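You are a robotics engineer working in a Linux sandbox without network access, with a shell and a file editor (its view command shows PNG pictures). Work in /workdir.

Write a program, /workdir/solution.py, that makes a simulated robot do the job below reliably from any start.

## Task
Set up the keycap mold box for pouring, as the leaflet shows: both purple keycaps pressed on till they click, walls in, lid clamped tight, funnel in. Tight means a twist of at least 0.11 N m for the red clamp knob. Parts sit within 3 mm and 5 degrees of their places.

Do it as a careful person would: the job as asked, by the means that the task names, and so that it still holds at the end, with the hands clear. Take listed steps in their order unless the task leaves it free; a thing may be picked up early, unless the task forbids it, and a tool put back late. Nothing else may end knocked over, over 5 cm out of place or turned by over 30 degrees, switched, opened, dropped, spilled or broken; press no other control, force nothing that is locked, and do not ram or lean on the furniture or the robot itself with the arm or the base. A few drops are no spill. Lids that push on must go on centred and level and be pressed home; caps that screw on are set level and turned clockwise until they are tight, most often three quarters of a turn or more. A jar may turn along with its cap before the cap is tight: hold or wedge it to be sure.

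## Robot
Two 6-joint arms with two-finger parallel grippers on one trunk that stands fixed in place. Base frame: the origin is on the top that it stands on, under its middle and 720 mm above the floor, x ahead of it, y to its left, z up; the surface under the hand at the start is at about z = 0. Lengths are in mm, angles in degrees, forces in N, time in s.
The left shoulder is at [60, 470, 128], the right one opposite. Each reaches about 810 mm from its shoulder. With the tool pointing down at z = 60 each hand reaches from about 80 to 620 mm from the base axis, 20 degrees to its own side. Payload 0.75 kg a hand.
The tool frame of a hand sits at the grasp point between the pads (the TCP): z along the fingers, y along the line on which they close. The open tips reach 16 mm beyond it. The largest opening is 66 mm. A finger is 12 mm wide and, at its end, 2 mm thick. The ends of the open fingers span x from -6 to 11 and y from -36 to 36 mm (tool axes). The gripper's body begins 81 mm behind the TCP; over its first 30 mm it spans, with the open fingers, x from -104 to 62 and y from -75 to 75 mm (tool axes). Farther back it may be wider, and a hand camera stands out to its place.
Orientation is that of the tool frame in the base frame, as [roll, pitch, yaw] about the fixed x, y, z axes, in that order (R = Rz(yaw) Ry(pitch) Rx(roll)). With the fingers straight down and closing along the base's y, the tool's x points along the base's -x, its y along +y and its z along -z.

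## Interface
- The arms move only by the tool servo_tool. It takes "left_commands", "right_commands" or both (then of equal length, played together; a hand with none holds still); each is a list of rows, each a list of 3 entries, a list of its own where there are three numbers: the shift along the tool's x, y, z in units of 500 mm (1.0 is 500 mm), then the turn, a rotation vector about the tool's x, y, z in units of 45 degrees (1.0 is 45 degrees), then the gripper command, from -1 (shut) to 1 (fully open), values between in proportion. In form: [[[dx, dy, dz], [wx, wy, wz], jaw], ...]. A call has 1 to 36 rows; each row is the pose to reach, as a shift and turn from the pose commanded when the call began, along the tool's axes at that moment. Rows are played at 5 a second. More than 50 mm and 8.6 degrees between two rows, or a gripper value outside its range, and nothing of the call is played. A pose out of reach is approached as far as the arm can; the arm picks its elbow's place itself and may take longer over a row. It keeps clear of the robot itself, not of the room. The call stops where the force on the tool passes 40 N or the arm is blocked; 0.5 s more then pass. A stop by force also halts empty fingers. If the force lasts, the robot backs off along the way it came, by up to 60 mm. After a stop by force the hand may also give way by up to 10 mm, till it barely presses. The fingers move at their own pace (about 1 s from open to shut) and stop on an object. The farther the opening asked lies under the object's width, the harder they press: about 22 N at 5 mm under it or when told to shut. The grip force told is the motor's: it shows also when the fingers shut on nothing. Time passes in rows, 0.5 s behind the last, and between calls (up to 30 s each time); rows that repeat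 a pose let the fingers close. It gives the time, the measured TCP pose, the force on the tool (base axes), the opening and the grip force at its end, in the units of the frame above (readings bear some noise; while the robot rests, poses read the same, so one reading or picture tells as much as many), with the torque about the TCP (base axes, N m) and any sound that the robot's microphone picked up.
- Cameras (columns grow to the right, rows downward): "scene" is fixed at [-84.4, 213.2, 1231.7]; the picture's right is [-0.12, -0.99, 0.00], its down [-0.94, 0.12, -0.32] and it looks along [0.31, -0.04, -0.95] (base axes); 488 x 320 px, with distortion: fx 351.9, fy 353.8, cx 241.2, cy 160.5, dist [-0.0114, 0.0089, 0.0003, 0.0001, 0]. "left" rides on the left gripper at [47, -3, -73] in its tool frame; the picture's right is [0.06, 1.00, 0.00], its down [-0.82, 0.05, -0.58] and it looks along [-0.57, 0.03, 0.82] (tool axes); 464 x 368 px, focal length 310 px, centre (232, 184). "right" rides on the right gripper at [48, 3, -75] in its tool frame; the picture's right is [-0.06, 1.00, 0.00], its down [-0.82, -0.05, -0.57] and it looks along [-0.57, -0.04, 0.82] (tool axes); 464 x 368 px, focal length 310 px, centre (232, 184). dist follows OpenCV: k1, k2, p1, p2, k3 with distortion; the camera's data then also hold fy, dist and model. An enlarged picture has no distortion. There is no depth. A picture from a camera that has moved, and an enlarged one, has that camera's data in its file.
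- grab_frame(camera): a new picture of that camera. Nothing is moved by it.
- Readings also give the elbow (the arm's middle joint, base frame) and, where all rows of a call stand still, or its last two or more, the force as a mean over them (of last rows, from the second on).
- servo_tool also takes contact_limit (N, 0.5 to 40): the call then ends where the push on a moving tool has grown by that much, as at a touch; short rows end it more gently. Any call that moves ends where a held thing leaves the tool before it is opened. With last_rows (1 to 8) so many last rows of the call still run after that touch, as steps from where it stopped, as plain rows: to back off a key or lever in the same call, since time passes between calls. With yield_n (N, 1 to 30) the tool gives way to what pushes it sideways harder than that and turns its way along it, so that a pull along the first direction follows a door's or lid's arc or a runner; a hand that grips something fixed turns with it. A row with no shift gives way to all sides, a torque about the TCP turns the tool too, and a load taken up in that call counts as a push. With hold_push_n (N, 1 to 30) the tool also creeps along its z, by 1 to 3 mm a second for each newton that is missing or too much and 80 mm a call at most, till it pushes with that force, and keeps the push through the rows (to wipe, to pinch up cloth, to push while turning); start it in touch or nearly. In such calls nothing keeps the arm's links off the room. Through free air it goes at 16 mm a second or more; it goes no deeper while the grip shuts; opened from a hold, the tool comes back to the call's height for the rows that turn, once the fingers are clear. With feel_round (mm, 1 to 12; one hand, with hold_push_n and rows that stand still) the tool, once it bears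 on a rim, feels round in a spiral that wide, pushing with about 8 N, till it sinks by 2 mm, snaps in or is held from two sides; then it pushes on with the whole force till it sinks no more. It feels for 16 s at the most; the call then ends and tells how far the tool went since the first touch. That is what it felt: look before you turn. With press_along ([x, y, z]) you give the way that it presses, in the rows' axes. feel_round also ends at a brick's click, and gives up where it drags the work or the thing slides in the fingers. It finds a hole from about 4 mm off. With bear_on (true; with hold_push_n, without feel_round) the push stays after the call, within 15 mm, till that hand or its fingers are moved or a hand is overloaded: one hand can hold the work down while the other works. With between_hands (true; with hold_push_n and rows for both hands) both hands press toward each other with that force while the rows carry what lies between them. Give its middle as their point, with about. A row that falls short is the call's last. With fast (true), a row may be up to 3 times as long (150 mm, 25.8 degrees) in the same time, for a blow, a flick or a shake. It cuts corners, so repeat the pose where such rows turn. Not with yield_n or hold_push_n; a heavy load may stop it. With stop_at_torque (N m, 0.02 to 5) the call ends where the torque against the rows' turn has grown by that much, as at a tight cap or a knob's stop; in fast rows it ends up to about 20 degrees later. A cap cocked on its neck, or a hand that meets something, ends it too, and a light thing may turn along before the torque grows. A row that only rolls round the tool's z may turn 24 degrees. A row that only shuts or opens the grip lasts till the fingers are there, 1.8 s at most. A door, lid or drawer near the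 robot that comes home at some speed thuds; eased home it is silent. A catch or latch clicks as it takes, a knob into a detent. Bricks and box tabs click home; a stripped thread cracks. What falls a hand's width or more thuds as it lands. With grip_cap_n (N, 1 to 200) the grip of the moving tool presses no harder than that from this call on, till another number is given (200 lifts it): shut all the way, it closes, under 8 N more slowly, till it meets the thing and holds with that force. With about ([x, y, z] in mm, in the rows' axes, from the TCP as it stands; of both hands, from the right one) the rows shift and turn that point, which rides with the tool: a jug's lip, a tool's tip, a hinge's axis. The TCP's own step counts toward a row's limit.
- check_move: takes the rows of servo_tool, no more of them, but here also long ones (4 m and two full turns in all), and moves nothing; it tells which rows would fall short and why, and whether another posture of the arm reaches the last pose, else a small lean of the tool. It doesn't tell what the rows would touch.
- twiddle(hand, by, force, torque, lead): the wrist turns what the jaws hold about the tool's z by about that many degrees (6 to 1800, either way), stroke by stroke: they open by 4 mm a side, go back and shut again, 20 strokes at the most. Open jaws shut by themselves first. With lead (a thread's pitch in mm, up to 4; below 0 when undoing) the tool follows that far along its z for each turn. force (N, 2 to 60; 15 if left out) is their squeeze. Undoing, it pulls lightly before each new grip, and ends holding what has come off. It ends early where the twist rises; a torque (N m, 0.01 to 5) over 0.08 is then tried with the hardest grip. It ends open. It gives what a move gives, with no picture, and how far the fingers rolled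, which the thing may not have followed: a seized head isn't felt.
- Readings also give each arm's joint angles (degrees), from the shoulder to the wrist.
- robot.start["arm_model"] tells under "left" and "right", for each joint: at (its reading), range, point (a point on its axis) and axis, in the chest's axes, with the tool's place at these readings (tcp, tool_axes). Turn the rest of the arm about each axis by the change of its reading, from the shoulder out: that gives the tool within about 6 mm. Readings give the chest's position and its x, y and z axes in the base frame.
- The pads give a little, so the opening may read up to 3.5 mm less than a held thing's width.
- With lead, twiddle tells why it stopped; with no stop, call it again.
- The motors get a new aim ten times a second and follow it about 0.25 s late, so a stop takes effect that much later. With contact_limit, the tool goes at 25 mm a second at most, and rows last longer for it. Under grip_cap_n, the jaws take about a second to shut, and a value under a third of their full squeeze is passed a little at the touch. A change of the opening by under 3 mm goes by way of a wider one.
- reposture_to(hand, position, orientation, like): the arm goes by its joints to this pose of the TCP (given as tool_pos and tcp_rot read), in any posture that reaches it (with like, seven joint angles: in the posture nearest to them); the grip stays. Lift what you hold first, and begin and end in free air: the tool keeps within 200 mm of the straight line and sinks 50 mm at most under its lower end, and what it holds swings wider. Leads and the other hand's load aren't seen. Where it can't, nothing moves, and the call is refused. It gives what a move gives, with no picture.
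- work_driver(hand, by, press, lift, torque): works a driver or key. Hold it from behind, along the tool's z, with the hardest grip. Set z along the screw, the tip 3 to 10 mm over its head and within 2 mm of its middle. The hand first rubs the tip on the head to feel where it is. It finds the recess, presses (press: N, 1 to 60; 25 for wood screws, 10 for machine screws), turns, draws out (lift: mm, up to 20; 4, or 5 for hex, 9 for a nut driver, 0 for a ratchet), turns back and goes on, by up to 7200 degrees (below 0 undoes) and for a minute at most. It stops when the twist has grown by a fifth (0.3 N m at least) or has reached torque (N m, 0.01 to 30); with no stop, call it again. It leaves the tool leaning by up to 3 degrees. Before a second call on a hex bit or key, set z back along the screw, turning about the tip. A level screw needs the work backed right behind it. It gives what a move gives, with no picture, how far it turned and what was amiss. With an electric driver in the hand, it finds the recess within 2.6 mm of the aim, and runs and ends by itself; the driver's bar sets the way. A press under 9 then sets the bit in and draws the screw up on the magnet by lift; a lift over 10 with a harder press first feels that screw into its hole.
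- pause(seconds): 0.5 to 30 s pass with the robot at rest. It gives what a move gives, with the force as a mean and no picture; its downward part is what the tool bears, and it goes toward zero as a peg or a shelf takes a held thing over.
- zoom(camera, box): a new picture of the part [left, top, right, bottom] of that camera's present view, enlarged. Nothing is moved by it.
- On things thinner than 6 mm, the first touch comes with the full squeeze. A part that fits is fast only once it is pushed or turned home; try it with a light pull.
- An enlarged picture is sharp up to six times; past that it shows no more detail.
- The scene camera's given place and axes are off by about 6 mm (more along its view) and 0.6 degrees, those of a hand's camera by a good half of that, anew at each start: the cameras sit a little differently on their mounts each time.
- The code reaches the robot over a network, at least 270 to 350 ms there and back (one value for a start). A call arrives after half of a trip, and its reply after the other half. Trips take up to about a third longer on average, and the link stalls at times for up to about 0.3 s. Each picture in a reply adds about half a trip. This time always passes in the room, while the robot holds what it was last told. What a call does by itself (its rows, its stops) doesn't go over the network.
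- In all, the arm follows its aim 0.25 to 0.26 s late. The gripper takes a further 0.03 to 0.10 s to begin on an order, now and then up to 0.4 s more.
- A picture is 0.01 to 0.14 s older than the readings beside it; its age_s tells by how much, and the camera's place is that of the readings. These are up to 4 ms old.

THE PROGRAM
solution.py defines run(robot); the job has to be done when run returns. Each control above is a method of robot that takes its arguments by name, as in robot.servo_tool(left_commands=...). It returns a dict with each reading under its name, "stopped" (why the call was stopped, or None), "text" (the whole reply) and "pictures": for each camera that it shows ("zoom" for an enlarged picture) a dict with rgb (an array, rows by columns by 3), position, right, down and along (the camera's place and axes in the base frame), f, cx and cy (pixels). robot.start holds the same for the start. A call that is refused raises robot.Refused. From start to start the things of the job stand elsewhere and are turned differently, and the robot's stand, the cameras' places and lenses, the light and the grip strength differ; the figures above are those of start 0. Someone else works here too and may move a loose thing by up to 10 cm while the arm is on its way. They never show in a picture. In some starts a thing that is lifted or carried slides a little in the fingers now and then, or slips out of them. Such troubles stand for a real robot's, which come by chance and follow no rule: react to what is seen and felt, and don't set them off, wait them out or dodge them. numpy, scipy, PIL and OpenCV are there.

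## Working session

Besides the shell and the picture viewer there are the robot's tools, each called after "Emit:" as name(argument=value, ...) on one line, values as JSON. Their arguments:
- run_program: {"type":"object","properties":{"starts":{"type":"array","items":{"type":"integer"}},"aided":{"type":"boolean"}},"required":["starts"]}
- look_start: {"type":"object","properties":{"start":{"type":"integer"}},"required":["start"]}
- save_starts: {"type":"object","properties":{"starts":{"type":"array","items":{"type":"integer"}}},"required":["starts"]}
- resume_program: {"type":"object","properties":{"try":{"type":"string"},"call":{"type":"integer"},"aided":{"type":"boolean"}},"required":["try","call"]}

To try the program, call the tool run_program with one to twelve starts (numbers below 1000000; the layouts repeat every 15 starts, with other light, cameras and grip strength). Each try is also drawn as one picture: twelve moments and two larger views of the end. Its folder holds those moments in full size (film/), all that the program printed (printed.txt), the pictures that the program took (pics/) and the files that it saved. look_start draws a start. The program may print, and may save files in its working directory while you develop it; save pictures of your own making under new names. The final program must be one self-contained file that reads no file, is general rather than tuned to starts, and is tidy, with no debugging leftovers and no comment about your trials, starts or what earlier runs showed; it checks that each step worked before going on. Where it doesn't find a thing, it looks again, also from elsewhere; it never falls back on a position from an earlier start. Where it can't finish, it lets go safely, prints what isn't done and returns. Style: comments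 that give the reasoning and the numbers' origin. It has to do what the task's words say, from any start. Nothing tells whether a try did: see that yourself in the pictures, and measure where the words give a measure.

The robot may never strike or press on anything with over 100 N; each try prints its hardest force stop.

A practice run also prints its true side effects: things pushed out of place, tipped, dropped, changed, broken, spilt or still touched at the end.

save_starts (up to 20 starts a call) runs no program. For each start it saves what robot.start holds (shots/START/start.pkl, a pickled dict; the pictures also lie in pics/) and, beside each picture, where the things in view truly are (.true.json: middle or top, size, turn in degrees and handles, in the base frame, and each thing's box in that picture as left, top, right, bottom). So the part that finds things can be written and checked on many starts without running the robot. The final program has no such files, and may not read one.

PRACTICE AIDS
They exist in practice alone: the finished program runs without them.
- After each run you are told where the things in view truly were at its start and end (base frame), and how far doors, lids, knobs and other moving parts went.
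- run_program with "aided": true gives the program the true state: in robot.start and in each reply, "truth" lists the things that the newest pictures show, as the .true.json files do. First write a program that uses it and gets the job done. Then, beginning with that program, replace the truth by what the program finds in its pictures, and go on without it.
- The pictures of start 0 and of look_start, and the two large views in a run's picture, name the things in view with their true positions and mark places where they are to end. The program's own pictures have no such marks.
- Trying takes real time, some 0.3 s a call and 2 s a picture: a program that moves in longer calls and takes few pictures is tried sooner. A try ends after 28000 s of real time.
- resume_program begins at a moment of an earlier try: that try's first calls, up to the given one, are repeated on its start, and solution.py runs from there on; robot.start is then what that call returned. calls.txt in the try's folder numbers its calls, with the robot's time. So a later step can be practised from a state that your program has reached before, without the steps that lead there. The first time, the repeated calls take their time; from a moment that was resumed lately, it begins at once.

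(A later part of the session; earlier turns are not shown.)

```bash
cd /workdir/dev; cat p5_chain.py p6_arm.py
```

```text
# ======================================================================================
# The arms
# ======================================================================================

# Waist, shoulder, elbow, forearm roll, wrist bend and wrist roll; the third reading is no joint.
JOINTS = [0, 1, 3, 4, 5, 6]
# Planned poses keep about 10 degrees from the joints' stops, and away from a straight elbow or
# wrist, where a small move of the tool needs a large one of the joints.
LOWEST = np.array([-160, -90, 28, -95, 20, -163])
HIGHEST = np.array([160, 64, 168, 95, 116, 163])


class Chain:
    """The geometry of one arm. With all joints at zero it points up, the elbow kinked forward."""

    def __init__(self, model, chest):
        _, self.shoulder, elbow, _, wrist, _ = np.array(model["point"])[JOINTS] + chest
        self.upper, self.fore = norm(elbow - self.shoulder), norm(wrist - elbow)
        self.hand = norm(np.array(model["tcp"]) + chest - wrist)
        self.kink = model["at"][3] - angle(elbow - self.shoulder, wrist - elbow)

    def forward(self, q):
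        return (shift(*self.shoulder) @ turn(EZ, -q[0]) @ turn(EY, q[1] + self.kink) @ shift(z=self.upper)
                @ turn(EY, q[2] - self.kink) @ shift(z=self.fore)
                @ turn(EZ, -q[3]) @ turn(EY, q[4]) @ turn(EZ, -q[5]) @ shift(z=self.hand))

    def inverse(self, T):
        """The joint angles for a tool pose, elbow up. Out of reach, the arm is stretched toward it."""
        wrist = T[:3, 3] - self.hand * T[:3, 2] - self.shoulder
        cosine = (wrist @ wrist - self.upper ** 2 - self.fore ** 2) / (2 * self.upper * self.fore)
        bend = np.arccos(np.clip(cosine, -1, 1))
        slope = (np.arctan2(norm(wrist[:2]), wrist[2])
                 - np.arctan2(self.fore * np.sin(bend), self.upper + self.fore * np.cos(bend)))
        M = (turn(EY, -np.degrees(slope + bend)) @ turn(EZ, -heading(wrist)) @ T)[:3, :3]
        return np.array([-heading(wrist), np.degrees(slope) - self.kink, np.degrees(bend) + self.kink,
                         -heading(M[:2, 2]), angle(M[:, 2], EZ), -heading((-M[2, 0], M[2, 1]))])


# A joint rests short of its aim: by its sag under the arm's weight, and by its slack against its
# last motion, from friction. Degrees, from comparing aims with readings after free moves; the
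# shoulder's figures hold at 400 mm of reach and grow with it.
SAG = np.array([0.0, -0.95, -0.42, 0.0, 0.0, 0.05])
SLACK = np.array([0.18, 0.66, 0.42, 0.18, 0.24, 0.2])


class Trouble(Exception):
    """A step went wrong; the text says how."""


class Arm:
    """One arm and its camera. Poses are true ones: the readings with the joints' offsets added."""

    def __init__(self, robot, side):
        self.robot, self.side = robot, side
        self.chain = Chain(robot.start["arm_model"][side], robot.start["chest position"])
        self.offsets = np.zeros(6)
        self.read(robot.start)
        self.aim = self.joints + self.lag(self.joints)      # what the motors are believed to have been told last
        self.goal = self.pose               # where that aim was meant to bring the tool
        self.jaw = OPEN
        self.load = None                    # the part in the fingers, with its pose in the tool's frame
        self.grasp = None                   # the grasp in which it was taken
        self.clicked = False                # whether the microphone has picked up a click
        self.given_mount = inv(self.pose) @ given_camera(robot.start["pictures"][side])
        self.mount = self.given_mount
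        self.frame = Picture(robot.start["pictures"][side], np.eye(4))

    def read(self, reply):
        rotation = Rotation.from_euler("xyz", reply[self.side + "_tcp_rot"], degrees=True).as_matrix()
        self.joints = self.chain.inverse(pose(rotation, reply[self.side + "_tool_pos"]))
        self.opening = reply[self.side + "_gripper_width"]
        self.reply = reply

    @property
    def pose(self):
        return self.chain.forward(self.joints + self.offsets)

    def solve(self, T):
        return self.chain.inverse(T) - self.offsets

    def room(self, T):
        """How many degrees the joints have to spare at a pose; below zero it is out of reach."""
        q = self.solve(T)
        return min((q - LOWEST).min(), (HIGHEST - q).min())

    def play(self, aims, **options):
        """Send joint aims as rows, within the rows' limits. Tells whether all were played."""
        poses = [self.chain.forward(self.aim)]
        for aim in aims:
            poses += line(poses[-1], self.chain.forward(aim), 48, 8.2)
        for first in range(0, len(poses) - 1, 36):
            if not self.send([inv(poses[first]) @ T for T in poses[first + 1:first + 37]], **options):
                return False
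        self.aim = aims[-1]
        return True

    def send(self, steps, **options):
        """Play poses, given from the one last commanded, as one call. Tells whether all were played."""
        jaw = float(np.clip(2 * self.jaw / OPEN - 1, -1, 1))
        rows = [[(T[:3, 3] / 500).tolist(), (np.degrees(rotvec(T)) / 45).tolist(), jaw] for T in steps]
        self.read(self.robot.servo_tool(**{self.side + "_commands": rows}, **options))
        self.clicked |= any(word in str(self.reply.get("heard")) for word in ("snap", "click"))
        if self.reply.get("heard"): note("HEARD", self.reply["heard"])
        if self.reply["stopped"]:
            note("STOP", self.reply["stopped"])
            self.aim, self.goal = self.joints + self.lag(self.joints), self.pose
        return not self.reply["stopped"]

    def roll(self, degrees, rate, **options):
        """Turn the wrist alone, clockwise seen from behind, by `rate` degrees a row. Tells whether it got through."""
        while abs(degrees) > 0.1:
            part = np.clip(degrees, -min(170, 35 * rate), min(170, 35 * rate))
            angles = np.linspace(0, part, int(np.ceil(abs(part) / rate)) + 1)[1:]
            if not self.send([turn(EZ, a) for a in angles], **options):
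                return False
            self.aim, self.goal = self.aim - np.r_[np.zeros(5), part], self.pose
            degrees -= part
        return True

    @property
    def twist(self):
        """The torque (N m) against a clockwise roll, with the wrist's own friction."""
        return -float(self.pose[:3, 2] @ self.reply[self.side + "_torque"])

    def lag(self, q, way=0):
        """How far past q to aim for the joints to come to q, moving this way (each from -1 to 1)."""
        reach = self.chain.upper * np.sin(np.radians(q[1] + self.chain.kink)) + self.chain.fore * np.sin(np.radians(q[1] + q[2]))
        return (SAG + SLACK * way) * np.array([1, max(reach, 200) / 400, 1, 1, 1, 1])

    def play_freely(self, aims):
        if not self.play(aims):
            raise Trouble(f"the {self.side} arm was stopped on its way ({self.reply['stopped']})")

    def follow(self, path):
        """Go through joint positions in free air, aiming past each by what the joints fall short."""
        ways = np.clip(np.diff([self.joints] + list(path), axis=0) / 0.2, -1, 1)
        aims = [q + self.lag(q, way) for q, way in zip(path, ways)]
        self.play_freely(aims + aims[-1:])
        # The robot doesn't tell its aim, but in free air that lies within the slack of the reading.
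        self.aim = np.clip(self.aim, *(self.joints + self.lag(self.joints, way) for way in (-1, 1)))
        self.goal = self.pose

    def move(self, T, step=30.0):
        """Go straight to a pose in free air, `step` mm a row."""
        self.follow([self.solve(P) for P in line(self.pose, T, step)])

    def approach(self, T, back):
        """Come to a pose exactly, from `back` (a vector) before it.

        Friction makes small reversals unpredictable, so every joint comes from one side, in ever
        shorter steps, and each step is corrected by what the one before fell short.
        """
        goal = self.solve(T)
        lead = self.solve(shift(*back) @ T) - goal
        side = np.where(np.abs(lead) > SLACK, np.sign(lead), np.where(self.joints > goal, 1, -1))
        lead = side * np.maximum(np.abs(lead), 3 * SLACK)
        self.move(self.chain.forward(goal + lead + self.offsets))
        bias = self.lag(goal, -side)
        for share in (0.55, 0.27, 0.1, 0.0):
            self.play_freely([goal + share * lead + bias] * 2)
            bias = bias + 0.8 * (goal + share * lead - self.joints)
        self.goal = T

    def go_on(self, *goals, step=2.0):
        """Go on from the last exact goal through others, with the same allowance for the joints' lag.

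        Gives how far the tool stays above the last. On what is in its way it presses with about
        1.4 N for each mm of that; in free air it stays within 1.3 mm.
        """
        bias = self.aim - self.solve(self.goal)
        aims = [self.solve(P) + bias for A, B in zip((self.goal,) + goals, goals) for P in line(A, B, step)]
        self.goal = goals[-1]
        self.play_freely(aims + aims[-1:])
        return self.pose[2, 3] - self.goal[2, 3]

    def set_jaw(self, width):
        """Open or shut the fingers, and give them the second that this takes."""
        self.jaw = width
        self.play_freely([self.aim] * 5)

    def look(self, box=None):
        """A picture from the hand's camera, or an enlarged one of a part of its view."""
        if box is None:
            data = self.robot.grab_frame(camera=self.side)["pictures"][self.side]
        else:
            data = self.robot.zoom(camera=self.side, box=[float(v) for v in box])["pictures"]["zoom"]
        # The picture carries the camera's place by the readings, so these are fresh as well.
        self.joints = self.chain.inverse(given_camera(data) @ inv(self.given_mount))
        picture = Picture(data, self.pose @ self.mount)
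        picture.blockers = [(hand_shape(round(min(self.opening, OPEN))), self.pose)]
        return picture

    def look_at(self, points, margin=20):
        """A picture enlarged so far that these points just fill it, four times at the most."""
        pixels = np.clip(self.frame.project(apply(inv(self.pose @ self.mount), points)), 0, self.frame.size)
        low, high = pixels.min(0) - margin, pixels.max(0) + margin
        half = self.frame.size * np.clip(np.max((high - low) / self.frame.size), 0.25, 1) / 2
        middle = np.clip((low + high) / 2, half, self.frame.size - half)
        return self.look(np.r_[middle - half, middle + half] if half[0] < 0.45 * self.frame.size[0] else None)

    def find_mount(self, picture):
        """Find where the camera truly sits on the hand, from a picture of the open fingers. Tells whether surely."""
        picture.camera, picture.blockers = self.given_mount, []
        starts = [shift(*(self.given_mount[:3, 2] * depth + EY * across))
                  for depth in (-10, 0, 10) for across in (-3, 3)]
        best = max((fit(hand_shape(OPEN), start, picture, 6, (6, 6, 10, 1, 1, 1)) for start in starts),
                   key=lambda found: found.score)
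        self.mount = inv(best.pose) @ self.given_mount
        note("mount", self.side, round(best.score, 2), d6(self.mount, self.given_mount))
        return best.score > 0.8
```

```bash
cd /workdir/dev; cat p7_bench.py
```

```text
# ======================================================================================
# The bench: what stands where, and moving the arms clear of it
# ======================================================================================

WORK_AREA = np.array([[-20, -420], [600, 640]])     # the table top between the arms, as far as they reach
CLEAR_HEIGHT = 90.0                                 # above the studs and above everything that lies about


class Thing:
    """Something on the bench or in the fingers. Its anchor is its pose when that was best known."""

    def __init__(self, shape, T, kind=None, score=1.0):
        self.shape, self.pose, self.anchor, self.kind, self.score = shape, T, T, kind, score

    @property
    def solid(self):
        return self.shape, self.pose

    @property
    def middle(self):
        return apply(self.pose, self.kind.middle if self.kind else (0, 0, 20))

    @property
    def corners(self):
        return apply(self.pose, self.shape.corners)


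def in_work_area(point):
    return bool(np.all((point[:2] > WORK_AREA[0]) & (point[:2] < WORK_AREA[1])))


def far_apart(features, first, count):
    """The indices of up to `count` rows that differ as much as they can, beginning with a given one."""
    chosen = [int(first)]
    while len(chosen) < min(count, len(features)):
        chosen.append(int(np.argmax(np.linalg.norm(features[:, None] - features[chosen], axis=2).min(1))))
    return chosen


def scene_picture(robot):
    """The scene camera's view of the work area, put together from tiles enlarged three times."""
    whole = robot.grab_frame(camera="scene")["pictures"]["scene"]
    coarse = Picture(whole)
    outline = coarse.project([(x, y, z) for x in WORK_AREA[:, 0] for y in WORK_AREA[:, 1] for z in (0, 100)]
                             + [(520, 500, 270)])
    low, high = np.clip([outline.min(0), outline.max(0)], 0, coarse.size - 1).astype(int)
    tile, size = coarse.size / 3, tuple(int(n) for n in 3 * (high - low))
    centre = 3 * (np.array([whole["cx"], whole["cy"]]) - low)
    plain = cv2.resize(coarse.rgb[low[1]:high[1], low[0]:high[0]], size).astype(np.float32)
    canvas = plain.copy()
    counts = np.ceil((high - low) / tile - 0.05).astype(int)
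    for corner in itertools.product(*(np.linspace(low[a], max(high[a] - tile[a], low[a]), counts[a]) for a in (0, 1))):
        corner = np.minimum(corner, coarse.size - tile)
        part = robot.zoom(camera="scene", box=np.r_[corner, corner + tile].tolist())["pictures"]["zoom"]
        ratio = 3 * whole["f"] / part["f"]
        warp = np.c_[ratio * np.eye(2), centre - 0.5 - ratio * (np.array([part["cx"], part["cy"]]) - 0.5)]
        image = cv2.warpAffine(part["rgb"][:, :, :3], warp, size, flags=cv2.INTER_CUBIC, borderMode=cv2.BORDER_REPLICATE)
        covered = cv2.dilate(cv2.warpAffine(np.ones(part["rgb"].shape[:2], np.uint8), warp, size), np.ones((7, 7))) > 0
        # Each tile has its own exposure; the plain picture gives a common one.
        canvas[covered] = image[covered] * np.median((plain[covered].sum(1) + 1) / (image[covered].sum(1) + 1.0))
    return Picture(dict(whole, rgb=np.clip(canvas, 0, 255).astype(np.uint8), f=3 * whole["f"], cx=centre[0], cy=centre[1]))


class Bench:
    def __init__(self, robot):
        self.robot = robot
        self.arms = [Arm(robot, side) for side in ("left", "right")]
        self.trunk = Thing(trunk_shape(), np.eye(4))
        self.leaflet = self.board = self.mold = None        # the mold is the base with all that is on it
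        self.loose = []
        self.fitted = []                    # (kind, place) of the parts on the mold
        self.mirages = []                   # the parts that the scene camera showed and a hand's did not
        self.scene_error = np.eye(4)

    # ---------------------------------------------------------------- room to move

    def things(self, without=None):
        return [thing for thing in [self.trunk, self.leaflet, self.board, self.mold] + self.loose
                if thing is not None and thing is not without]

    def clearance(self, T, opening, without=None, load=None):
        """How far (up to 40 mm) the hand at a pose, with what it carries, is from everything."""
        near = apply(T, finger_points(round(opening)))
        if load is not None:
            near = np.vstack([near, apply(T, load.corners)])
        body = apply(T, BODY_POINTS)
        gap = min(near[:, 2].min(), body[:, 2].min() - 2, 40)
        for thing in self.things(without):
            back = inv(thing.pose)
            # The body's points are 15 mm apart, and the leaflet's place is known only roughly.
            spare = 15 if thing is self.leaflet else 0
            gap = min(gap, thing.shape.distance(apply(back, near), 40 + spare) - spare,
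                      thing.shape.distance(apply(back, body), 46 + spare) - 6 - spare)
        return gap

    def inside_board(self, points):
        """How far points are inside the board's outline; below zero they are over the table."""
        return np.min(BOARD_HALF - np.abs(apply(inv(self.board.pose), points)[..., :2]), axis=-1)

    def ground(self, point):
        """The height of what lies under a point: the table, the board or the mold."""
        heights = np.arange(0, 75, 0.5)
        column = apply(inv(self.mold.pose), np.c_[np.tile(point[:2], (len(heights), 1)), heights])
        return max((heights * (self.mold.shape.gaps(column) < 0.2)).max(), BOARD_TOP * (self.inside_board(point) > 0))

    def on_rails(self, thing):
        return thing.kind is LID and norm(apply(inv(self.board.pose), thing.middle)[:2] - RAILS) < 30

    def height(self, thing):
        """How far a thing seems to float above the table or the board."""
        corners = thing.corners
        points = np.vstack([a + (corners - a) * share for a in corners[:8] for share in np.linspace(0.1, 1, 10)])
        return (points[:, 2] - BOARD_TOP * (self.inside_board(points) > 0)).min() - thing.shape.corners[:, 2].min()

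    def travel(self, arm, T):
        """Bring the hand to a pose above the things, lifting the arm on the way as far as it needs."""
        start, goal = arm.joints, arm.solve(T)
        count = int(np.ceil(max(np.abs(goal - start).max() / 7, apart(arm.pose, T)[0] / 36, 1)))
        best = None
        for lift in (0, 4, 8, 14, 22, 32):
            raised = np.array([0, -lift, 0, 0, lift * (max(start[4], goal[4]) + lift < 120), 0])
            steps = int(np.ceil(lift / 4))
            path = [*np.linspace(start, start + raised, steps + 1), *np.linspace(start + raised, goal + raised, count + 1)[1:],
                    *np.linspace(goal + raised, goal, steps + 1)[1:]]
            poses = [arm.chain.forward(q + arm.offsets) for q in path]
            gaps = [min(self.clearance(P, arm.jaw, load=arm.load), P[2, 3] - 60) for P in poses]
            margin = min(gaps) - min(gaps[0] - 2, gaps[-1] - 2, 20)
            if best is None or margin > best[0]:
                best = margin, path
            if margin > 0:
                break
        if best[0] < 0: note("tight travel", best[0])
        arm.follow(best[1][1:])
        if apart(arm.pose, T)[0] > 25:
            raise Trouble(f"the {arm.side} arm didn't get where it was sent")

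    def park(self, arm):
        """Draw the arm in over its own side, out of the other's way and of the scene camera's view."""
        out = np.sign(arm.chain.shoulder[1])
        T = shift(*arm.chain.shoulder[:2], 300) @ turn(EZ, 55 * out) @ shift(x=190) @ turn(EY, 180)
        if apart(arm.pose, T)[0] > 30:
            self.travel(arm, T)

    def use(self, arm):
        """Make room for an arm by parking the other."""
        for other in self.arms:
            if other is not arm:
                self.park(other)

    def viewpoints(self, arm, target, distance):
        """Poses, clear of everything, in which the hand's camera has a point just above the fingertips."""
        sight = arm.mount[:3, :3] @ arm.frame.ray((arm.frame.centre[0], 95))
        poses = []
        for yaw, (pitch, roll) in itertools.product(range(0, 360, 30), ((0, 0), (-22, 12), (-22, -12), (18, 0), (-35, 0))):
            T = turn(EZ, yaw) @ turn(EY, 180 + pitch) @ turn(EX, roll)
            T = shift(*(target - apply(T, arm.mount[:3, 3] + distance * sight))) @ T
            if arm.room(T) > 2 and T[2, 3] > CLEAR_HEIGHT + TIP_Z and self.clearance(T, OPEN, load=arm.load) > 25:
                poses.append(T)
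        return poses

    # ---------------------------------------------------------------- looking

    def overview(self):
        """The scene camera's picture, with both arms out of the way."""
        for arm in self.arms:
            self.park(arm)
        picture = scene_picture(self.robot)
        picture.camera = self.scene_error @ picture.camera
        return picture

    def views(self, point, count, distance=215):
        """Pictures of a point from up to `count` sides, the steepest first, by the arm that gets round it best."""
        arm, poses = max(((arm, self.viewpoints(arm, point, distance)) for arm in self.arms),
                         key=lambda choice: len(choice[1]))
        eyes = np.array([(T @ arm.mount)[:3, 3] for T in poses])
        for index in far_apart(eyes, eyes[:, 2].argmax(), count) if poses else ():
            self.use(arm)
            arm.jaw = OPEN if arm.load is None else 0
            self.travel(arm, poses[index])
            yield arm.look()

    def survey(self):
        """Find what the scene camera shows. Its place is only roughly known, so all is 20 mm off at worst."""
        def seek(shape, *where):
            found = search(shape, picture, *where)
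            return Thing(shape, found.pose, score=found.score)

        picture = self.overview()
        facing = turn(EZ, -90)      # the leaflet and the board stand so that the robot can read them
        self.leaflet = seek(leaflet_shape(), shift(520, 450, 0) @ facing, (130, 230), range(-24, 25, 3), 8)
        self.board = seek(board_shape(), shift(290, 100, 0) @ facing, (130, 230), range(-18, 19, 2), 8)
        self.board.pose = flat(self.board.pose)
        self.mold = seek(base_shape(), shift(240, 80, 5), (220, 280), range(0, 180, 6), 6)
        self.loose = []
        for kind in KINDS:
            self.notice(kind, picture)
        note("survey", [round(t.score, 2) for t in self.things()[1:4]], [(t.kind.name, round(t.score, 2), round(tilt(t.pose))) for t in self.loose])
        show(picture, [t.solid for t in self.things()[1:]], "scene")

    def notice(self, kind, picture):
        """Enter the loose parts of one kind that a picture shows, and return them."""
        def level_at(pixel):
            for level in self.mold.pose[2, 3] + np.array([LID_TOP, LID_LEVEL, PLATE_TOP]):
                if abs(self.ground(picture.on_level(pixel, level + 5)) - level) < 4.5:
                    return level
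            return BOARD_TOP / 2

        close = bool(picture.blockers)      # whether it is a hand's picture
        if kind is LID:     # it is as white as the table, so only its edges tell
            around = shift(*picture.on_level(picture.size / 2, 12)) if close else shift(280, 60, 12)
            fits = [search(kind.shape, picture, around, (130, 130) if close else (220, 360), range(0, 180, 5), 6)]
            least = 0.55 if close else 0.45
        else:
            # The leaflet has pictures of the parts, and parts that are in their places are not loose.
            ignored = [(kind.shape, self.mold.pose @ place) for other, place in self.fitted if other is kind]
            fits = spot(kind, picture, level_at, [self.mold.solid], ignored + [self.leaflet.solid])
            least = 0.25 if close else 0.12
        seen = [Thing(kind.shape, found.pose, kind, found.score) for found in fits if found.score > least]
        seen = [new for new in seen if in_work_area(new.middle)
                and (close or all(old.kind is not kind or norm(old.middle - new.middle) > 20 for old in self.mirages))]
        self.loose = [old for old in self.loose if old.kind is not kind
                      or all(norm(old.middle - new.middle) > 28 for new in seen)] + seen
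        return seen

    def settle(self, thing, picture, reach):
        """Refine a loose part's pose. A picture tells depth and tilt poorly, so resting on something is preferred."""
        def refined(start, spread):
            return fit(kind.shape, start, picture, reach, spread, kind.paint, [self.mold.solid])

        kind = thing.kind
        free = refined(thing.pose, (6, 6, 6, 12, 12, 12))
        middle = apply(free.pose, kind.middle)
        pixel, choices = picture.project(middle), [(free.score - 0.1, free)]
        note("  free", round(free.score, 2), free.count, d6(free.pose, thing.pose), "tilt", tilt(free.pose), "z", free.pose[2, 3])
        levels = {self.ground(middle)} | ({0, BOARD_TOP} if abs(self.inside_board(middle)) < 30 else set())
        for level in [RAIL_TOP] if self.on_rails(thing) else levels:
            found = refined(on_ray(kind, kind.levelled(free.pose), picture, pixel, level), (6, 6, 0.4, 0.2, 0.2, 8))
            choices.append((found.score, found))
            note("  level", level, round(found.score, 2), d6(found.pose, thing.pose), "z", found.pose[2, 3])
        gap = self.height(Thing(kind.shape, free.pose))
        if abs(gap) < 9:        # it may lean on the board's edge
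            start = shift(*(picture.on_level(pixel, middle[2] - gap) - middle)) @ free.pose
            found = refined(start, (6, 6, 0.4, 6, 6, 8))
            choices.append((found.score - 0.07, found))
            note("  leaning", round(found.score, 2), d6(found.pose, thing.pose), "tilt", tilt(found.pose))
        best = max(choices, key=lambda choice: choice[0])[1]
        thing.pose, thing.score = best.pose, best.score

    def locate(self, thing, picture, span, others=()):
        """Fit the mold or the lid anew in a hand's picture, searching up to `span` mm round its place.

        Tells whether it was found.
        """
        # Pushed about, it keeps its height and tilt, which one picture tells poorly.
        level = swing(thing.pose[:3, 2], thing.anchor[:3, 2]) @ thing.pose
        start = pose(level[:3, :3], (*thing.pose[:2, 3], thing.anchor[2, 3]))
        best = kept = fit(thing.shape, start, picture, 4, (4, 4, 1, 0.4, 0.4, 2), others=others)
        free = fit(thing.shape, start, picture, 8, (10, 10, 8, 4, 4, 8), others=others)
        for reach, turns, step in ((30, range(-12, 13, 4), 3), (130, range(-90, 90, 5), 5)):
            if max(kept.score, free.score) < 0.62 and reach <= span:
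                other = search(thing.shape, picture, start, (reach, reach), turns, step, others)
                free = max(free, other, key=lambda found: found.score * found.count ** 0.25)
        doubt = np.degrees(np.sqrt(np.linalg.inv(free.weight).diagonal()[3:].max()))
        if free.score > kept.score + 0.08 and doubt < 0.6:
            best = free
        note("  located", round(kept.score, 2), kept.count, d6(kept.pose, thing.pose), "free", round(free.score, 2), round(doubt, 2), d6(free.pose, thing.pose) if best is free else "")
        show(picture, [(thing.shape, best.pose), *others], f"located {best.score:.2f}")
        if best.score < 0.55:
            return False
        if apart(best.pose, thing.anchor)[0] > 10 and best is free:
            thing.anchor = best.pose
        thing.pose = best.pose
        return True

    def seek_mold(self):
        """Find the mold anew after it has been moved. The smallest turn keeps its two ends apart."""
        found = search(self.mold.shape, self.overview(), self.mold.anchor, (170, 170), range(-90, 90, 6), 6)
        note("mold sought", round(found.score, 2), d6(found.pose, self.mold.pose))
        self.mold.pose = found.pose
        if not any(self.locate(self.mold, picture, 130) for picture in self.views(self.mold.middle, 3)):
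            raise Trouble("the mold is not to be seen")

    # ---------------------------------------------------------------- calibrating

    def calibrate(self, arm, gauges):
        """Find the offsets of an arm's joints from pictures of one thing, taken in very different postures.

        Gives the thing that was used, and the shift that its place got.
        """
        self.use(arm)
        distance, thing, poses = max(((distance, thing, self.viewpoints(arm, thing.middle, distance))
                                      for distance in (215, 290) for thing in gauges),
                                     key=lambda choice: min(len(choice[2]), 24))
        if len(poses) < 4:
            raise Trouble(f"the {arm.side} arm reaches nothing to be calibrated on")
        joints = np.array([arm.solve(T) for T in poses]) * [1, 1, 1, 2, 2, 0.5]
        chosen = far_apart(joints, np.argmin(np.abs(joints[:, 3]) + np.abs(joints[:, 5])), 6)
        views, before, misfit = [], thing.pose, np.inf
        for index in chosen[:1] + sorted(chosen[1:], key=lambda i: joints[i, 5]):
            self.travel(arm, poses[index])
            picture = arm.look_at(thing.corners, 70 if len(views) < 2 else 12)
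            found = fit(thing.shape, thing.pose, picture, 7, (8, 8, 8, 6, 6, 6))
            for reach, turns, step in ((30, range(-12, 13, 4), 3), (130, range(-90, 90, 5), 5)):
                if found.score < 0.62:
                    other = search(thing.shape, picture, thing.pose, (reach, reach), turns, step)
                    found = max(found, other, key=lambda one: one.score)
            found = fit(thing.shape, found.pose, picture, 2)
            note("  view", round(found.score, 2), found.count, d6(found.pose, thing.pose))
            if found.score > 0.55:
                # No picture is trusted to better than 0.3 mm and 0.2 degrees.
                spread = np.linalg.inv(found.weight) + np.diag(np.r_[[0.3] * 3, np.radians([0.2] * 3)] ** 2)
                views.append((arm.joints, inv(arm.pose) @ found.pose, np.linalg.cholesky(np.linalg.inv(spread)).T))
                thing.pose = found.pose
                misfit = self.solve_offsets(arm, thing, views)
        note("calibrated", arm.side, distance, thing is self.mold, len(poses), len(views), misfit, arm.offsets, thing.pose[:3, 3], tilt(thing.pose))
        if len(views) < 4 or misfit > 3:
            arm.offsets = np.zeros(6)
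            raise Trouble(f"the {arm.side} arm's pictures don't agree")
        thing.anchor = thing.pose
        return thing, shift(*(thing.pose - before)[:2, 3])

    def solve_offsets(self, arm, thing, views):
        """The offsets with which all views show the thing at one place, resting where it should."""
        usual = np.array([0.5, 0.6, 0.6, 1.0, 1.0, 3.0])      # degrees, from the task's 2 to 6 at the fingers
        guess = thing.pose
        level = RAIL_TOP if self.on_rails(thing) else guess[2, 3] - self.height(thing)

        def misses(x):
            T = nudge(guess, x[6:])
            parts = [root @ difference(arm.chain.forward(q + x[:6]) @ seen, T) for q, seen, root in views]
            return np.concatenate(parts + [x[:6] / usual, [(T[2, 3] - level) / 0.7]])

        result = least_squares(misses, np.r_[arm.offsets, np.zeros(6)], x_scale=[1] * 9 + [0.01] * 3)
        arm.offsets, thing.pose = result.x[:6], nudge(guess, result.x[6:])
        return float(np.sqrt(np.mean(result.fun ** 2)))

    def get_ready(self):
        """Calibrate the cameras and the arms, and find the things."""
        left, right = self.arms
        for arm in self.arms:
            # The black fingers don't show against something dark; the arm is then moved to bare table.
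            if not arm.find_mount(arm.look()):
                note("mount doubtful", arm.side)
                self.park(arm)
                arm.find_mount(arm.look())
        self.survey()
        gauge, error = self.calibrate(right, [self.mold] + [thing for thing in self.loose if thing.kind is LID])
        # The shift of that one thing tells the scene camera's error for all, unless it has been moved.
        if norm(error[:3, 3]) < 28:
            self.scene_error = error @ self.scene_error
            for thing in self.things(gauge)[1:]:
                thing.pose = error @ thing.pose
        self.calibrate(left, [self.mold])
```

```bash
cd /workdir/dev; cat p8_job.py rec.py t9.py lib.py n.sh sheet.py tools.py
```

```text
# ======================================================================================
# Planning how a part gets to its place
# ======================================================================================

Plan = collections.namedtuple("Plan", "cost arm grasp pick opening")
RELEASE = 6.0       # how much wider than a part the fingers open to let go of it
KNOB_OPENING = 37.0
# Ways to get the fingers round a part, for ever tighter spots: the room on each side of the part,
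# how far the fingertips may stop short by coming to rest on something, and what that costs.
SQUEEZES = [(7.5, 0, 0), (4.5, 0, 1.5), (2.8, 0, 4), (4.5, 3.8, 8)]


def above(T, low):
    """T raised so far that `low`, the height of its load's lowest point, clears everything."""
    return shift(z=max(CLEAR_HEIGHT - low, 25)) @ T


def drawn_back(T):
    """The tool drawn back along its fingers till their tips clear everything."""
    return T @ shift(z=-np.clip((CLEAR_HEIGHT + TIP_Z - T[2, 3]) / max(-T[2, 2], 0.6), 50, 110))


def strain(arm, poses):
    """What it costs an arm to take these poses: nothing with joints to spare, no end out of reach."""
    room = np.inf
    for T in poses:
        room = min(room, arm.room(T))
        if room < 0:
            return np.inf
    return max(12 - room, 0) / 6 + abs(arm.solve(poses[0])[5]) / 300


def points_down(T):
    """Whether the fingers are at most 56 degrees from straight down, with the jaws about level."""
    return T[2, 2] < -0.56 and abs(T[2, 1]) < 0.55


class Planner(Bench):
    def pick_options(self, arm, thing, grasp, without):
        """The cheapest way for an arm to take a thing in one grasp: cost, tool pose, opening."""
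        options = []
        for T in filter(points_down, (thing.pose @ twin @ grasp.pose for twin in thing.kind.twins)):
            cost = strain(arm, [T, drawn_back(T), shift(z=60) @ T]) + abs(T[2, 1]) * 6
            if cost < np.inf:
                options.append((cost + np.abs(arm.solve(T) - arm.joints)[3:].max() / 200, T))
        best = np.inf, None, None
        sunk = np.clip(-self.height(thing), 0, 5) if options else 0
        for (cost, T), (spare, give, price) in itertools.product(sorted(options, key=lambda option: option[0]), SQUEEZES):
            cost, opening, P = cost + price, min(grasp.width + 2 * spare, OPEN), shift(z=sunk + give) @ T
            if cost < best[0] and all(self.clearance(P @ shift(z=-back), opening, without) > 1.2 for back in (0, 8, 30, 80)):
                cost += max(6 - self.clearance(shift(z=4) @ P, opening, without), 0) / 2
                if cost < best[0]:
                    best = cost, T, opening
        return best

    def place_options(self, arm, kind, held, width, target, without=None, least=0.4):
        """The cheapest way to bring a held part (its pose in the tool's frame) to a target: cost, twin."""
        best = np.inf, None
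        opening, low = min(width + RELEASE, OPEN), apply(target, kind.shape.corners)[:, 2].min()
        for twin in kind.twins:
            T = target @ twin @ inv(held)
            path = [T, above(T, low), shift(z=kind.entry + 25) @ T, drawn_back(T)]
            cost = strain(arm, path) + abs(T[2, 1]) * 6 if points_down(T) else np.inf
            if cost < best[0] and all(self.clearance(P, opening, without) > least for P in path):
                cost += max(4 - self.clearance(shift(z=3) @ T, opening, without), 0) / 2
                if cost < best[0]:
                    best = cost, twin
        return best

    def stations(self, thing):
        """Poses in which a part may be set down: on free spots near it, near the mold and between the arms."""
        kind = thing.kind
        # The spots lie on the board and on the table in front of it and behind it.
        points = apply(self.board.pose, list(itertools.product(range(-260, 261, 20), range(-180, 181, 20), [0])))
        points = points[points[:, 0] > 110]
        inside = self.inside_board(points)
        points[:, 2] = BOARD_TOP * (inside > 0)
        gaps = [other.shape.gaps(apply(inv(other.pose), points + 9 * EZ))
                for other in self.things(thing) if other is not self.board]
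        on_racks = self.board.shape.gaps(apply(inv(self.board.pose), points + 9 * EZ)) < 1
        gaps.append(np.linalg.norm(points[:, None] - points[on_racks], axis=2).min(1, initial=200) + 10)
        room = np.min(gaps + [np.abs(inside) + 25], axis=0) - kind.radius
        free = points[room > min(35, room.max() - 10)]
        spots = {np.linalg.norm(free - near, axis=1).argmin() for near in (thing.middle, self.mold.middle, (280, 0, 0))}
        return [Thing(kind.shape, kind.resting(attitude, free[spot]), kind)
                for spot in spots for rest in kind.rests for attitude in kind.attitudes(rest, 30)]

    def holds(self, kind):
        return list(itertools.product(self.arms, sorted(kind.grasps, key=lambda grasp: grasp.cost)))

    def finishing_cost(self, arm, grasp, thing, place):
        if not grasp.direct:
            return np.inf
        return self.place_options(arm, thing.kind, inv(grasp.pose), grasp.width, self.mold.pose @ place, thing)[0]

    def detours(self, thing, place):
        """Ways by stations, worked out back from the place.

        Gives the stations, what it costs to go on from each, and what it costs to go on from each hold.
        """
        stations, holds = self.stations(thing), self.holds(thing.kind)
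        links = np.array([[self.pick_options(arm, station, grasp, thing)[0] + grasp.cost for arm, grasp in holds]
                          for station in stations])
        onward = np.array([self.finishing_cost(arm, grasp, thing, place) for arm, grasp in holds])
        for _ in range(4):
            leaving = (links + onward).min(1) + 10
            onward = np.minimum(onward, (links + leaving[:, None]).min(0))
        return stations, leaving, onward

    def plan(self, thing, place):
        """How to take a part so that it gets to its place at the least cost, or None."""
        holds = self.holds(thing.kind)

        def cheapest(onward):
            best = Plan(np.inf, None, None, None, None)
            for index, (arm, grasp) in enumerate(holds):
                if grasp.cost < best.cost and (cost := grasp.cost + onward(index)) < best.cost:
                    taking, T, opening = self.pick_options(arm, thing, grasp, thing)
                    if cost + taking < best.cost:
                        best = Plan(cost + taking, arm, grasp, T, opening)
            return best if best.arm else None

        return (cheapest(lambda index: self.finishing_cost(*holds[index], thing, place))
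                or cheapest(self.detours(thing, place)[2].__getitem__))

    def station_for(self, arm, place):
        """Where to set down the held part so that it gets on best, or None."""
        load, best = arm.load, (np.inf, None)
        stations, leaving, _ = self.detours(Thing(load.shape, arm.pose @ load.pose, load.kind), place)
        for cost, station in sorted(zip(np.minimum(leaving, 100), stations), key=lambda way: way[0]):
            if cost < best[0]:
                putting, twin = self.place_options(arm, load.kind, load.pose, arm.grasp.width, station.pose, least=-2)
                if cost + putting < best[0]:
                    best = cost + putting, station.pose @ twin
        return best[1]

    def roll_range(self, arm, T):
        """The widest range of the wrist's roll, in steps of 5 degrees, that keeps the hand at a knob clear."""
        q = arm.solve(T)

        def clear(roll):
            P = arm.chain.forward(np.r_[q[:5], roll] + arm.offsets)
            return all(arm.room(Q) > 0 and self.clearance(Q, KNOB_OPENING, self.mold) > 4 for Q in (P, drawn_back(P)))

        runs = [list(rolls) for free, rolls in itertools.groupby(range(-160, 161, 5), clear) if free]
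        return max(runs, key=len, default=[])


import pickle, time, os
LOG = []
class Rec:
    """development recorder"""
    def __init__(s, robot): s._r = robot; s.start = robot.start; s.Refused = robot.Refused; s.truth = {}; s.note(robot.start); s.n = 0
    def note(s, r):
        for a in (r.get('truth') or []): s.truth[(a['name'], a.get('id', tuple(np.round(a['centre'], -1))))] = a
    def __getattr__(s, name):
        f = getattr(s._r, name)
        def call(**kw):
            r = f(**kw); s.n += 1; s.last = r
            LOG.append(dict(n=s.n, call=name, kw={k: v for k, v in kw.items() if 'commands' not in k}, r={k: v for k, v in r.items() if k != 'pictures'}))
            return r
        return call
def keep(name, obj): pickle.dump(obj, open(name + '.pkl', 'wb'))
def pic_data(p): return dict(rgb=p.rgb, f=p.f, cx=p.centre[0] + .5, cy=p.centre[1] + .5, position=p.eye, right=p.camera[:3, 0], down=p.camera[:3, 1], along=p.camera[:3, 2])
np.set_printoptions(precision=2, suppress=True, linewidth=200)
def tool_at(x, y, z, yaw=0, lean=0): return shift(x, y, z) @ turn(EZ, yaw) @ turn(EY, 180 + lean)
def d6(A, B): return difference(A, B) * [1, 1, 1, 57.3, 57.3, 57.3]
NOTES = []
ROBOT = []
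def note(*a):
    with open('notes.txt', 'a') as f: print(ROBOT[0].n if ROBOT else '', *[round(float(x), 2) if isinstance(x, float) else x for x in a], file=f)
SHOWN = []
def show(picture, items, text=''):
    k = len(SHOWN); SHOWN.append(1); im = cv2.resize(picture.rgb, None, fx=1.5, fy=1.5, interpolation=cv2.INTER_CUBIC)
    for j, (shape, T) in enumerate(items):
        pl, px, ac, to, rim, _ = visible_edges(shape, T, picture, [it for i, it in enumerate(items) if i != j])
        for p in px[::2]: cv2.circle(im, tuple(np.round(((p + 0.5) * 1.5 - 0.5) * 16).astype(int)), 13, [(0, 255, 0), (255, 255, 0), (255, 0, 255), (0, 255, 255)][j % 4], -1, cv2.LINE_AA, 4)
    cv2.putText(im, f'{k} {text}', (4, im.shape[0] - 8), 0, .6, (255, 255, 255), 2)
    cv2.imwrite(f'v{k:03d}.jpg', im[:, :, ::-1]); note(f'v{k:03d}', text)
    keep(f'v{k:03d}', dict(pic=pic_data(picture), items=[T for s, T in items], tool=picture.blockers[0][1] if picture.blockers else None, opening=2 * abs(picture.blockers[0][0].edges[0, 1]) if picture.blockers else None, text=text))

NAMES = {'keycap': 'keycap', 'long wall': 'long mold', 'short wall': 'short mold', 'lid': 'mold lid', 'knob': 'knob', 'funnel': 'funnel'}
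def truth(thing, arm, mold=None, held=None):
    tr = ROBOT[0].last.get('truth')
    if not tr: return
    mid = thing.middle if mold is None else apply(arm.pose, thing.middle if held is None else apply(held, thing.kind.middle))
    c = [a for a in tr if NAMES[thing.kind.name] in a['name']]
    if not c: return
    a = min(c, key=lambda a: norm(mid - a['centre'])); b = [b for b in tr if 'box base' in b['name']]
    if mold is None or not b: return note('    TRUE', a['centre'], a['yaw'], a['tilt'], 'est-true', mid - a['centre'])
    b = b[0]; rel = apply(turn(EZ, -b['yaw']), np.array(a['centre']) - b['centre']) + [0, 0, 33]
    note('    TRUE rel', rel, 'yaw', a['yaw'] - b['yaw'], 'tilt', a['tilt'], 'base', b['centre'], b['yaw'], b['tilt'], 'est rel', apply(inv(mold.pose), mid))
DUMPS = []
def dump(J):
    DUMPS.append(1)
    if J.mold is None: return
    keep(f'state{len(DUMPS)}', dict(arms=[dict(offsets=a.offsets, mount=a.mount, joints=a.joints) for a in J.arms], leaflet=J.leaflet.pose, board=J.board.pose, mold=J.mold.pose,
        loose=[(t.kind.name, t.pose, t.score) for t in J.loose], fitted=[(k.name, p) for k, p in J.fitted]))
def run(robot):
    robot = Rec(robot); ROBOT.append(robot)
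    try: work(robot)
    finally: keep('log', LOG)
exec(open('/workdir/dev/lib.py').read())
for k in map(int,sys.argv[1:]):
    J=truth_job(k); true=J.loose; J.loose=[]; m,d=mosaic(k); p=Picture(m); t0=time.time(); out=[]
    for kind in KINDS:
        for t in J.notice(kind,p):
            o=min([o for o in true if o.kind is kind],key=lambda o:norm(o.middle-t.middle)); out.append(f"{kind.name[:3]} {t.score:.2f} d{norm(o.middle-t.middle):.0f} t{tilt(t.pose):.0f}/{tilt(o.pose):.0f}")
    print(k,round(time.time()-t0),' | '.join(out))
import glob
for f in sorted(glob.glob('/workdir/dev/p[0-9]*.py'))+['/workdir/dev/rec.py','/workdir/dev/tools.py']: exec(compile(open(f).read(),f,'exec'))
def mosaic(k):
    d=pickle.load(open(glob.glob(f'/workdir/runs/0*_start{k}/tiles.pkl')[0],'rb')); t=d['tiles']
    m=dict(t[0][0]); m['rgb']=np.vstack([np.hstack([x['rgb'] for x in row]) for row in t]); return m,d
#!/bin/bash
# n.sh run from to [grep -v pattern]
awk -v a=$2 -v b=$3 '$1>=a && $1<=b' /workdir/runs/$1*/notes.txt | sed 's/np.float64//g; s/  */ /g; s/\[ /[/g; s/ \]/]/g' | grep -Ev "${4:-^$}" | cut -c1-150
import sys,cv2,glob,numpy as np
run=glob.glob('/workdir/runs/'+sys.argv[1])[0]; cols=3; ims=[]
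for a in sys.argv[2:]:
    if a.startswith('c'): cols=int(a[1:]); continue
    lo,hi=(a.split('-')+[a])[:2]
    for k in range(int(lo),int(hi)+1):
        im=cv2.imread(f'{run}/v{k:03d}.jpg')
        if im is not None: ims.append(im)
w=min(696,1500//cols); h=w*368//464; ims=[cv2.resize(i,(w,h),interpolation=cv2.INTER_AREA) for i in ims]
while len(ims)%cols: ims.append(ims[0]*0)
cv2.imwrite('/workdir/pics/sheet.png',np.vstack([np.hstack(ims[i:i+cols]) for i in range(0,len(ims),cols)]))
import pickle, json, glob, os, sys
def draw(pic, items, scale=1, others=()):
    im=cv2.resize(pic.rgb,None,fx=scale,fy=scale,interpolation=cv2.INTER_CUBIC).copy()
    for k,(shape,T) in enumerate(items):
        pl,px,ac,to,rim,_=visible_edges(shape,T,pic,others)
        for p,r in zip(px,rim):
            cv2.circle(im,tuple(np.round(((p+0.5)*scale-0.5)*16).astype(int)),14,[(0,255,0),(255,255,0),(255,0,255),(0,255,255)][k%4] if r else (0,160,255),-1,cv2.LINE_AA,4)
    return im
def save(name,im): cv2.imwrite(name,im[:,:,::-1])
def loadpic(path):
    d=json.load(open(path+'.json')); d['rgb']=cv2.imread(path+'.png')[:,:,::-1].copy(); return d
def shape_fit(make, g, free, obs, paint=None, rounds=3, verbose=True, reach=1.0):
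    """obs: list of [picture, T, others]; fits shape parameters and poses together"""
    g=dict(g)
    for it in range(rounds):
        sh=make(**g); rows=[]; rhs=[]; n=len(obs); scores=[]
        for k,o in enumerate(obs):
            pic=o[0]; others=o[2]; spread=o[4]
            f=fit(sh,o[1],pic,reach,np.minimum(spread,[3,3,.3,1,1,3]) if spread[2]<1 else spread,paint=paint,others=others); o[1]=T=f.pose; scores.append(round(f.score,2))
            E=visible_edges(sh,T,pic,others,paint is not None); pl,px,ac,to,rim,_=E
            pr=max(3,0.6*reach*pic.scale(T[:3,3]))
            off,me=edge_candidates(pic,E,pr,paint)
            b=me*np.exp(-.5*(off/(0.5*pr))**2); j=b.argmax(1); w=b[np.arange(len(j)),j]*np.where(rim,1,.3); d=off[np.arange(len(j)),j]; d[w<1e-3]=0
            J=np.zeros((len(pl),6*n+len(free)))
            for a in range(6):
                s=np.zeros(6); s[a]=1e-3 if a<3 else 1e-5
                J[:,6*k+a]=np.sum((pic.project(apply(nudge(T,s),pl))-px)*ac,1)/s[a]
            from scipy.spatial import cKDTree
            eye=apply(inv(T),pic.eye)
            for a,name in enumerate(free):
                g2=dict(g); g2[name]+=0.01
                p2,t2=make(**g2).outline(eye)[:2]; dist,idx=cKDTree(p2).query(pl)
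                J[:,6*n+a]=np.where(dist<0.05,np.sum((pic.project(apply(T,p2[idx]))-px)*ac,1)/0.01,0)
            rows.append(J*np.sqrt(w)[:,None]); rhs.append(d*np.sqrt(w))
        J=np.vstack(rows); r=np.concatenate(rhs); W=np.concatenate([4/np.r_[o[4][:3],np.radians(o[4][3:])]**2 for o in obs]+[[1.0]*len(free)]); H=J.T@J+np.diag(W); x=np.linalg.solve(H,J.T@r+W*np.concatenate([difference(o[3],o[1]) for o in obs]+[[0]*len(free)]))
        for k,o in enumerate(obs): o[1]=nudge(o[1],x[6*k:6*k+6])
        for a,name in enumerate(free): g[name]+=x[6*n+a]
        if verbose: print(scores,'rms',round(float(np.std(r-J@x)),2),{k:round(float(g[k]),2) for k in free})
    sd=np.sqrt(np.diag(np.linalg.inv(H)))[6*n:]
    if verbose: print('sd',dict(zip(free,sd.round(2).tolist())))
    return g
def vload(run,k):
    d=pickle.load(open(glob.glob(f'/workdir/runs/{run}*/v{k:03d}.pkl')[0],'rb')); p=Picture(d['pic'])
    if d['tool'] is not None: p.blockers=[(hand_shape(round(min(d['opening'],66))),d['tool'])]
    return p,d
def hsv(c):
    r,g,b=np.moveaxis(np.asarray(c,np.float32),-1,0); hi=np.maximum(np.maximum(r,g),b); lo=np.minimum(np.minimum(r,g),b)
    return np.degrees(np.arctan2(3**.5*(g-b),2*r-g-b))%360,(hi-lo)/(hi+10),hi
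def note(*a): pass
def show(*a): pass
def truth_job(k):
    """a Job for layout k with the true poses"""
    S=pickle.load(open(f'/workdir/shots/{k}/start.pkl','rb'))
    class R: start=S
    J=Job(R); tr={}
    for f in glob.glob(f'/workdir/shots/{k}/**/*.true.json',recursive=True):
        d=json.load(open(f)); d=d if isinstance(d,list) else [v for v in d.values() if isinstance(v,list)][0]
        for a in d: tr[(a['name'],tuple(a['centre']))]=a
    for a in tr.values():
        n=a['name']; c=a['centre']; 
        if 'leaflet' in n: J.leaflet=Thing(leaflet_shape(),shift(c[0],c[1],0)@turn(EZ,a['yaw']))
        elif 'board' in n: J.board=Thing(board_shape(),shift(c[0],c[1],0)@turn(EZ,a['yaw']))
        elif 'box base' in n: J.mold=Thing(base_shape(),shift(c[0],c[1],c[2]-33)@turn(EZ,a['yaw']))
        for kind in KINDS:
            if NAMES[kind.name] in n:
                att=turn(EZ,a['yaw'])@(turn(EX,63) if a['tilt']>50 else np.eye(4))
                J.loose.append(Thing(kind.shape,kind.resting(att,np.array([c[0],c[1],a['foot_top_z'][0] if a['tilt']<50 else 7*(c[2]>18)])),kind))
    for a in tr.values():
        if 3<a.get('tilt',0)<50 and J.board is not None:
            for t in J.loose:
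                if norm((t.middle-a['centre'])[:2])<3:
                    g=np.array([J.inside_board(t.middle+e)-J.inside_board(t.middle-e) for e in (EX,EY)]+[0]); R=turn(np.cross(g,EZ),a['tilt'])@turn(EZ,a['yaw'])
                    t.pose=shift(*(a['centre']-apply(R,t.kind.middle)))@R
    if J.board is None: w=[t for t in J.loose if t.kind is LONG_WALL]; m=np.mean([t.middle for t in w],0); J.board=Thing(board_shape(),shift(m[0]-32.5,m[1]-230,0)@turn(EZ,-90))
    return J
```

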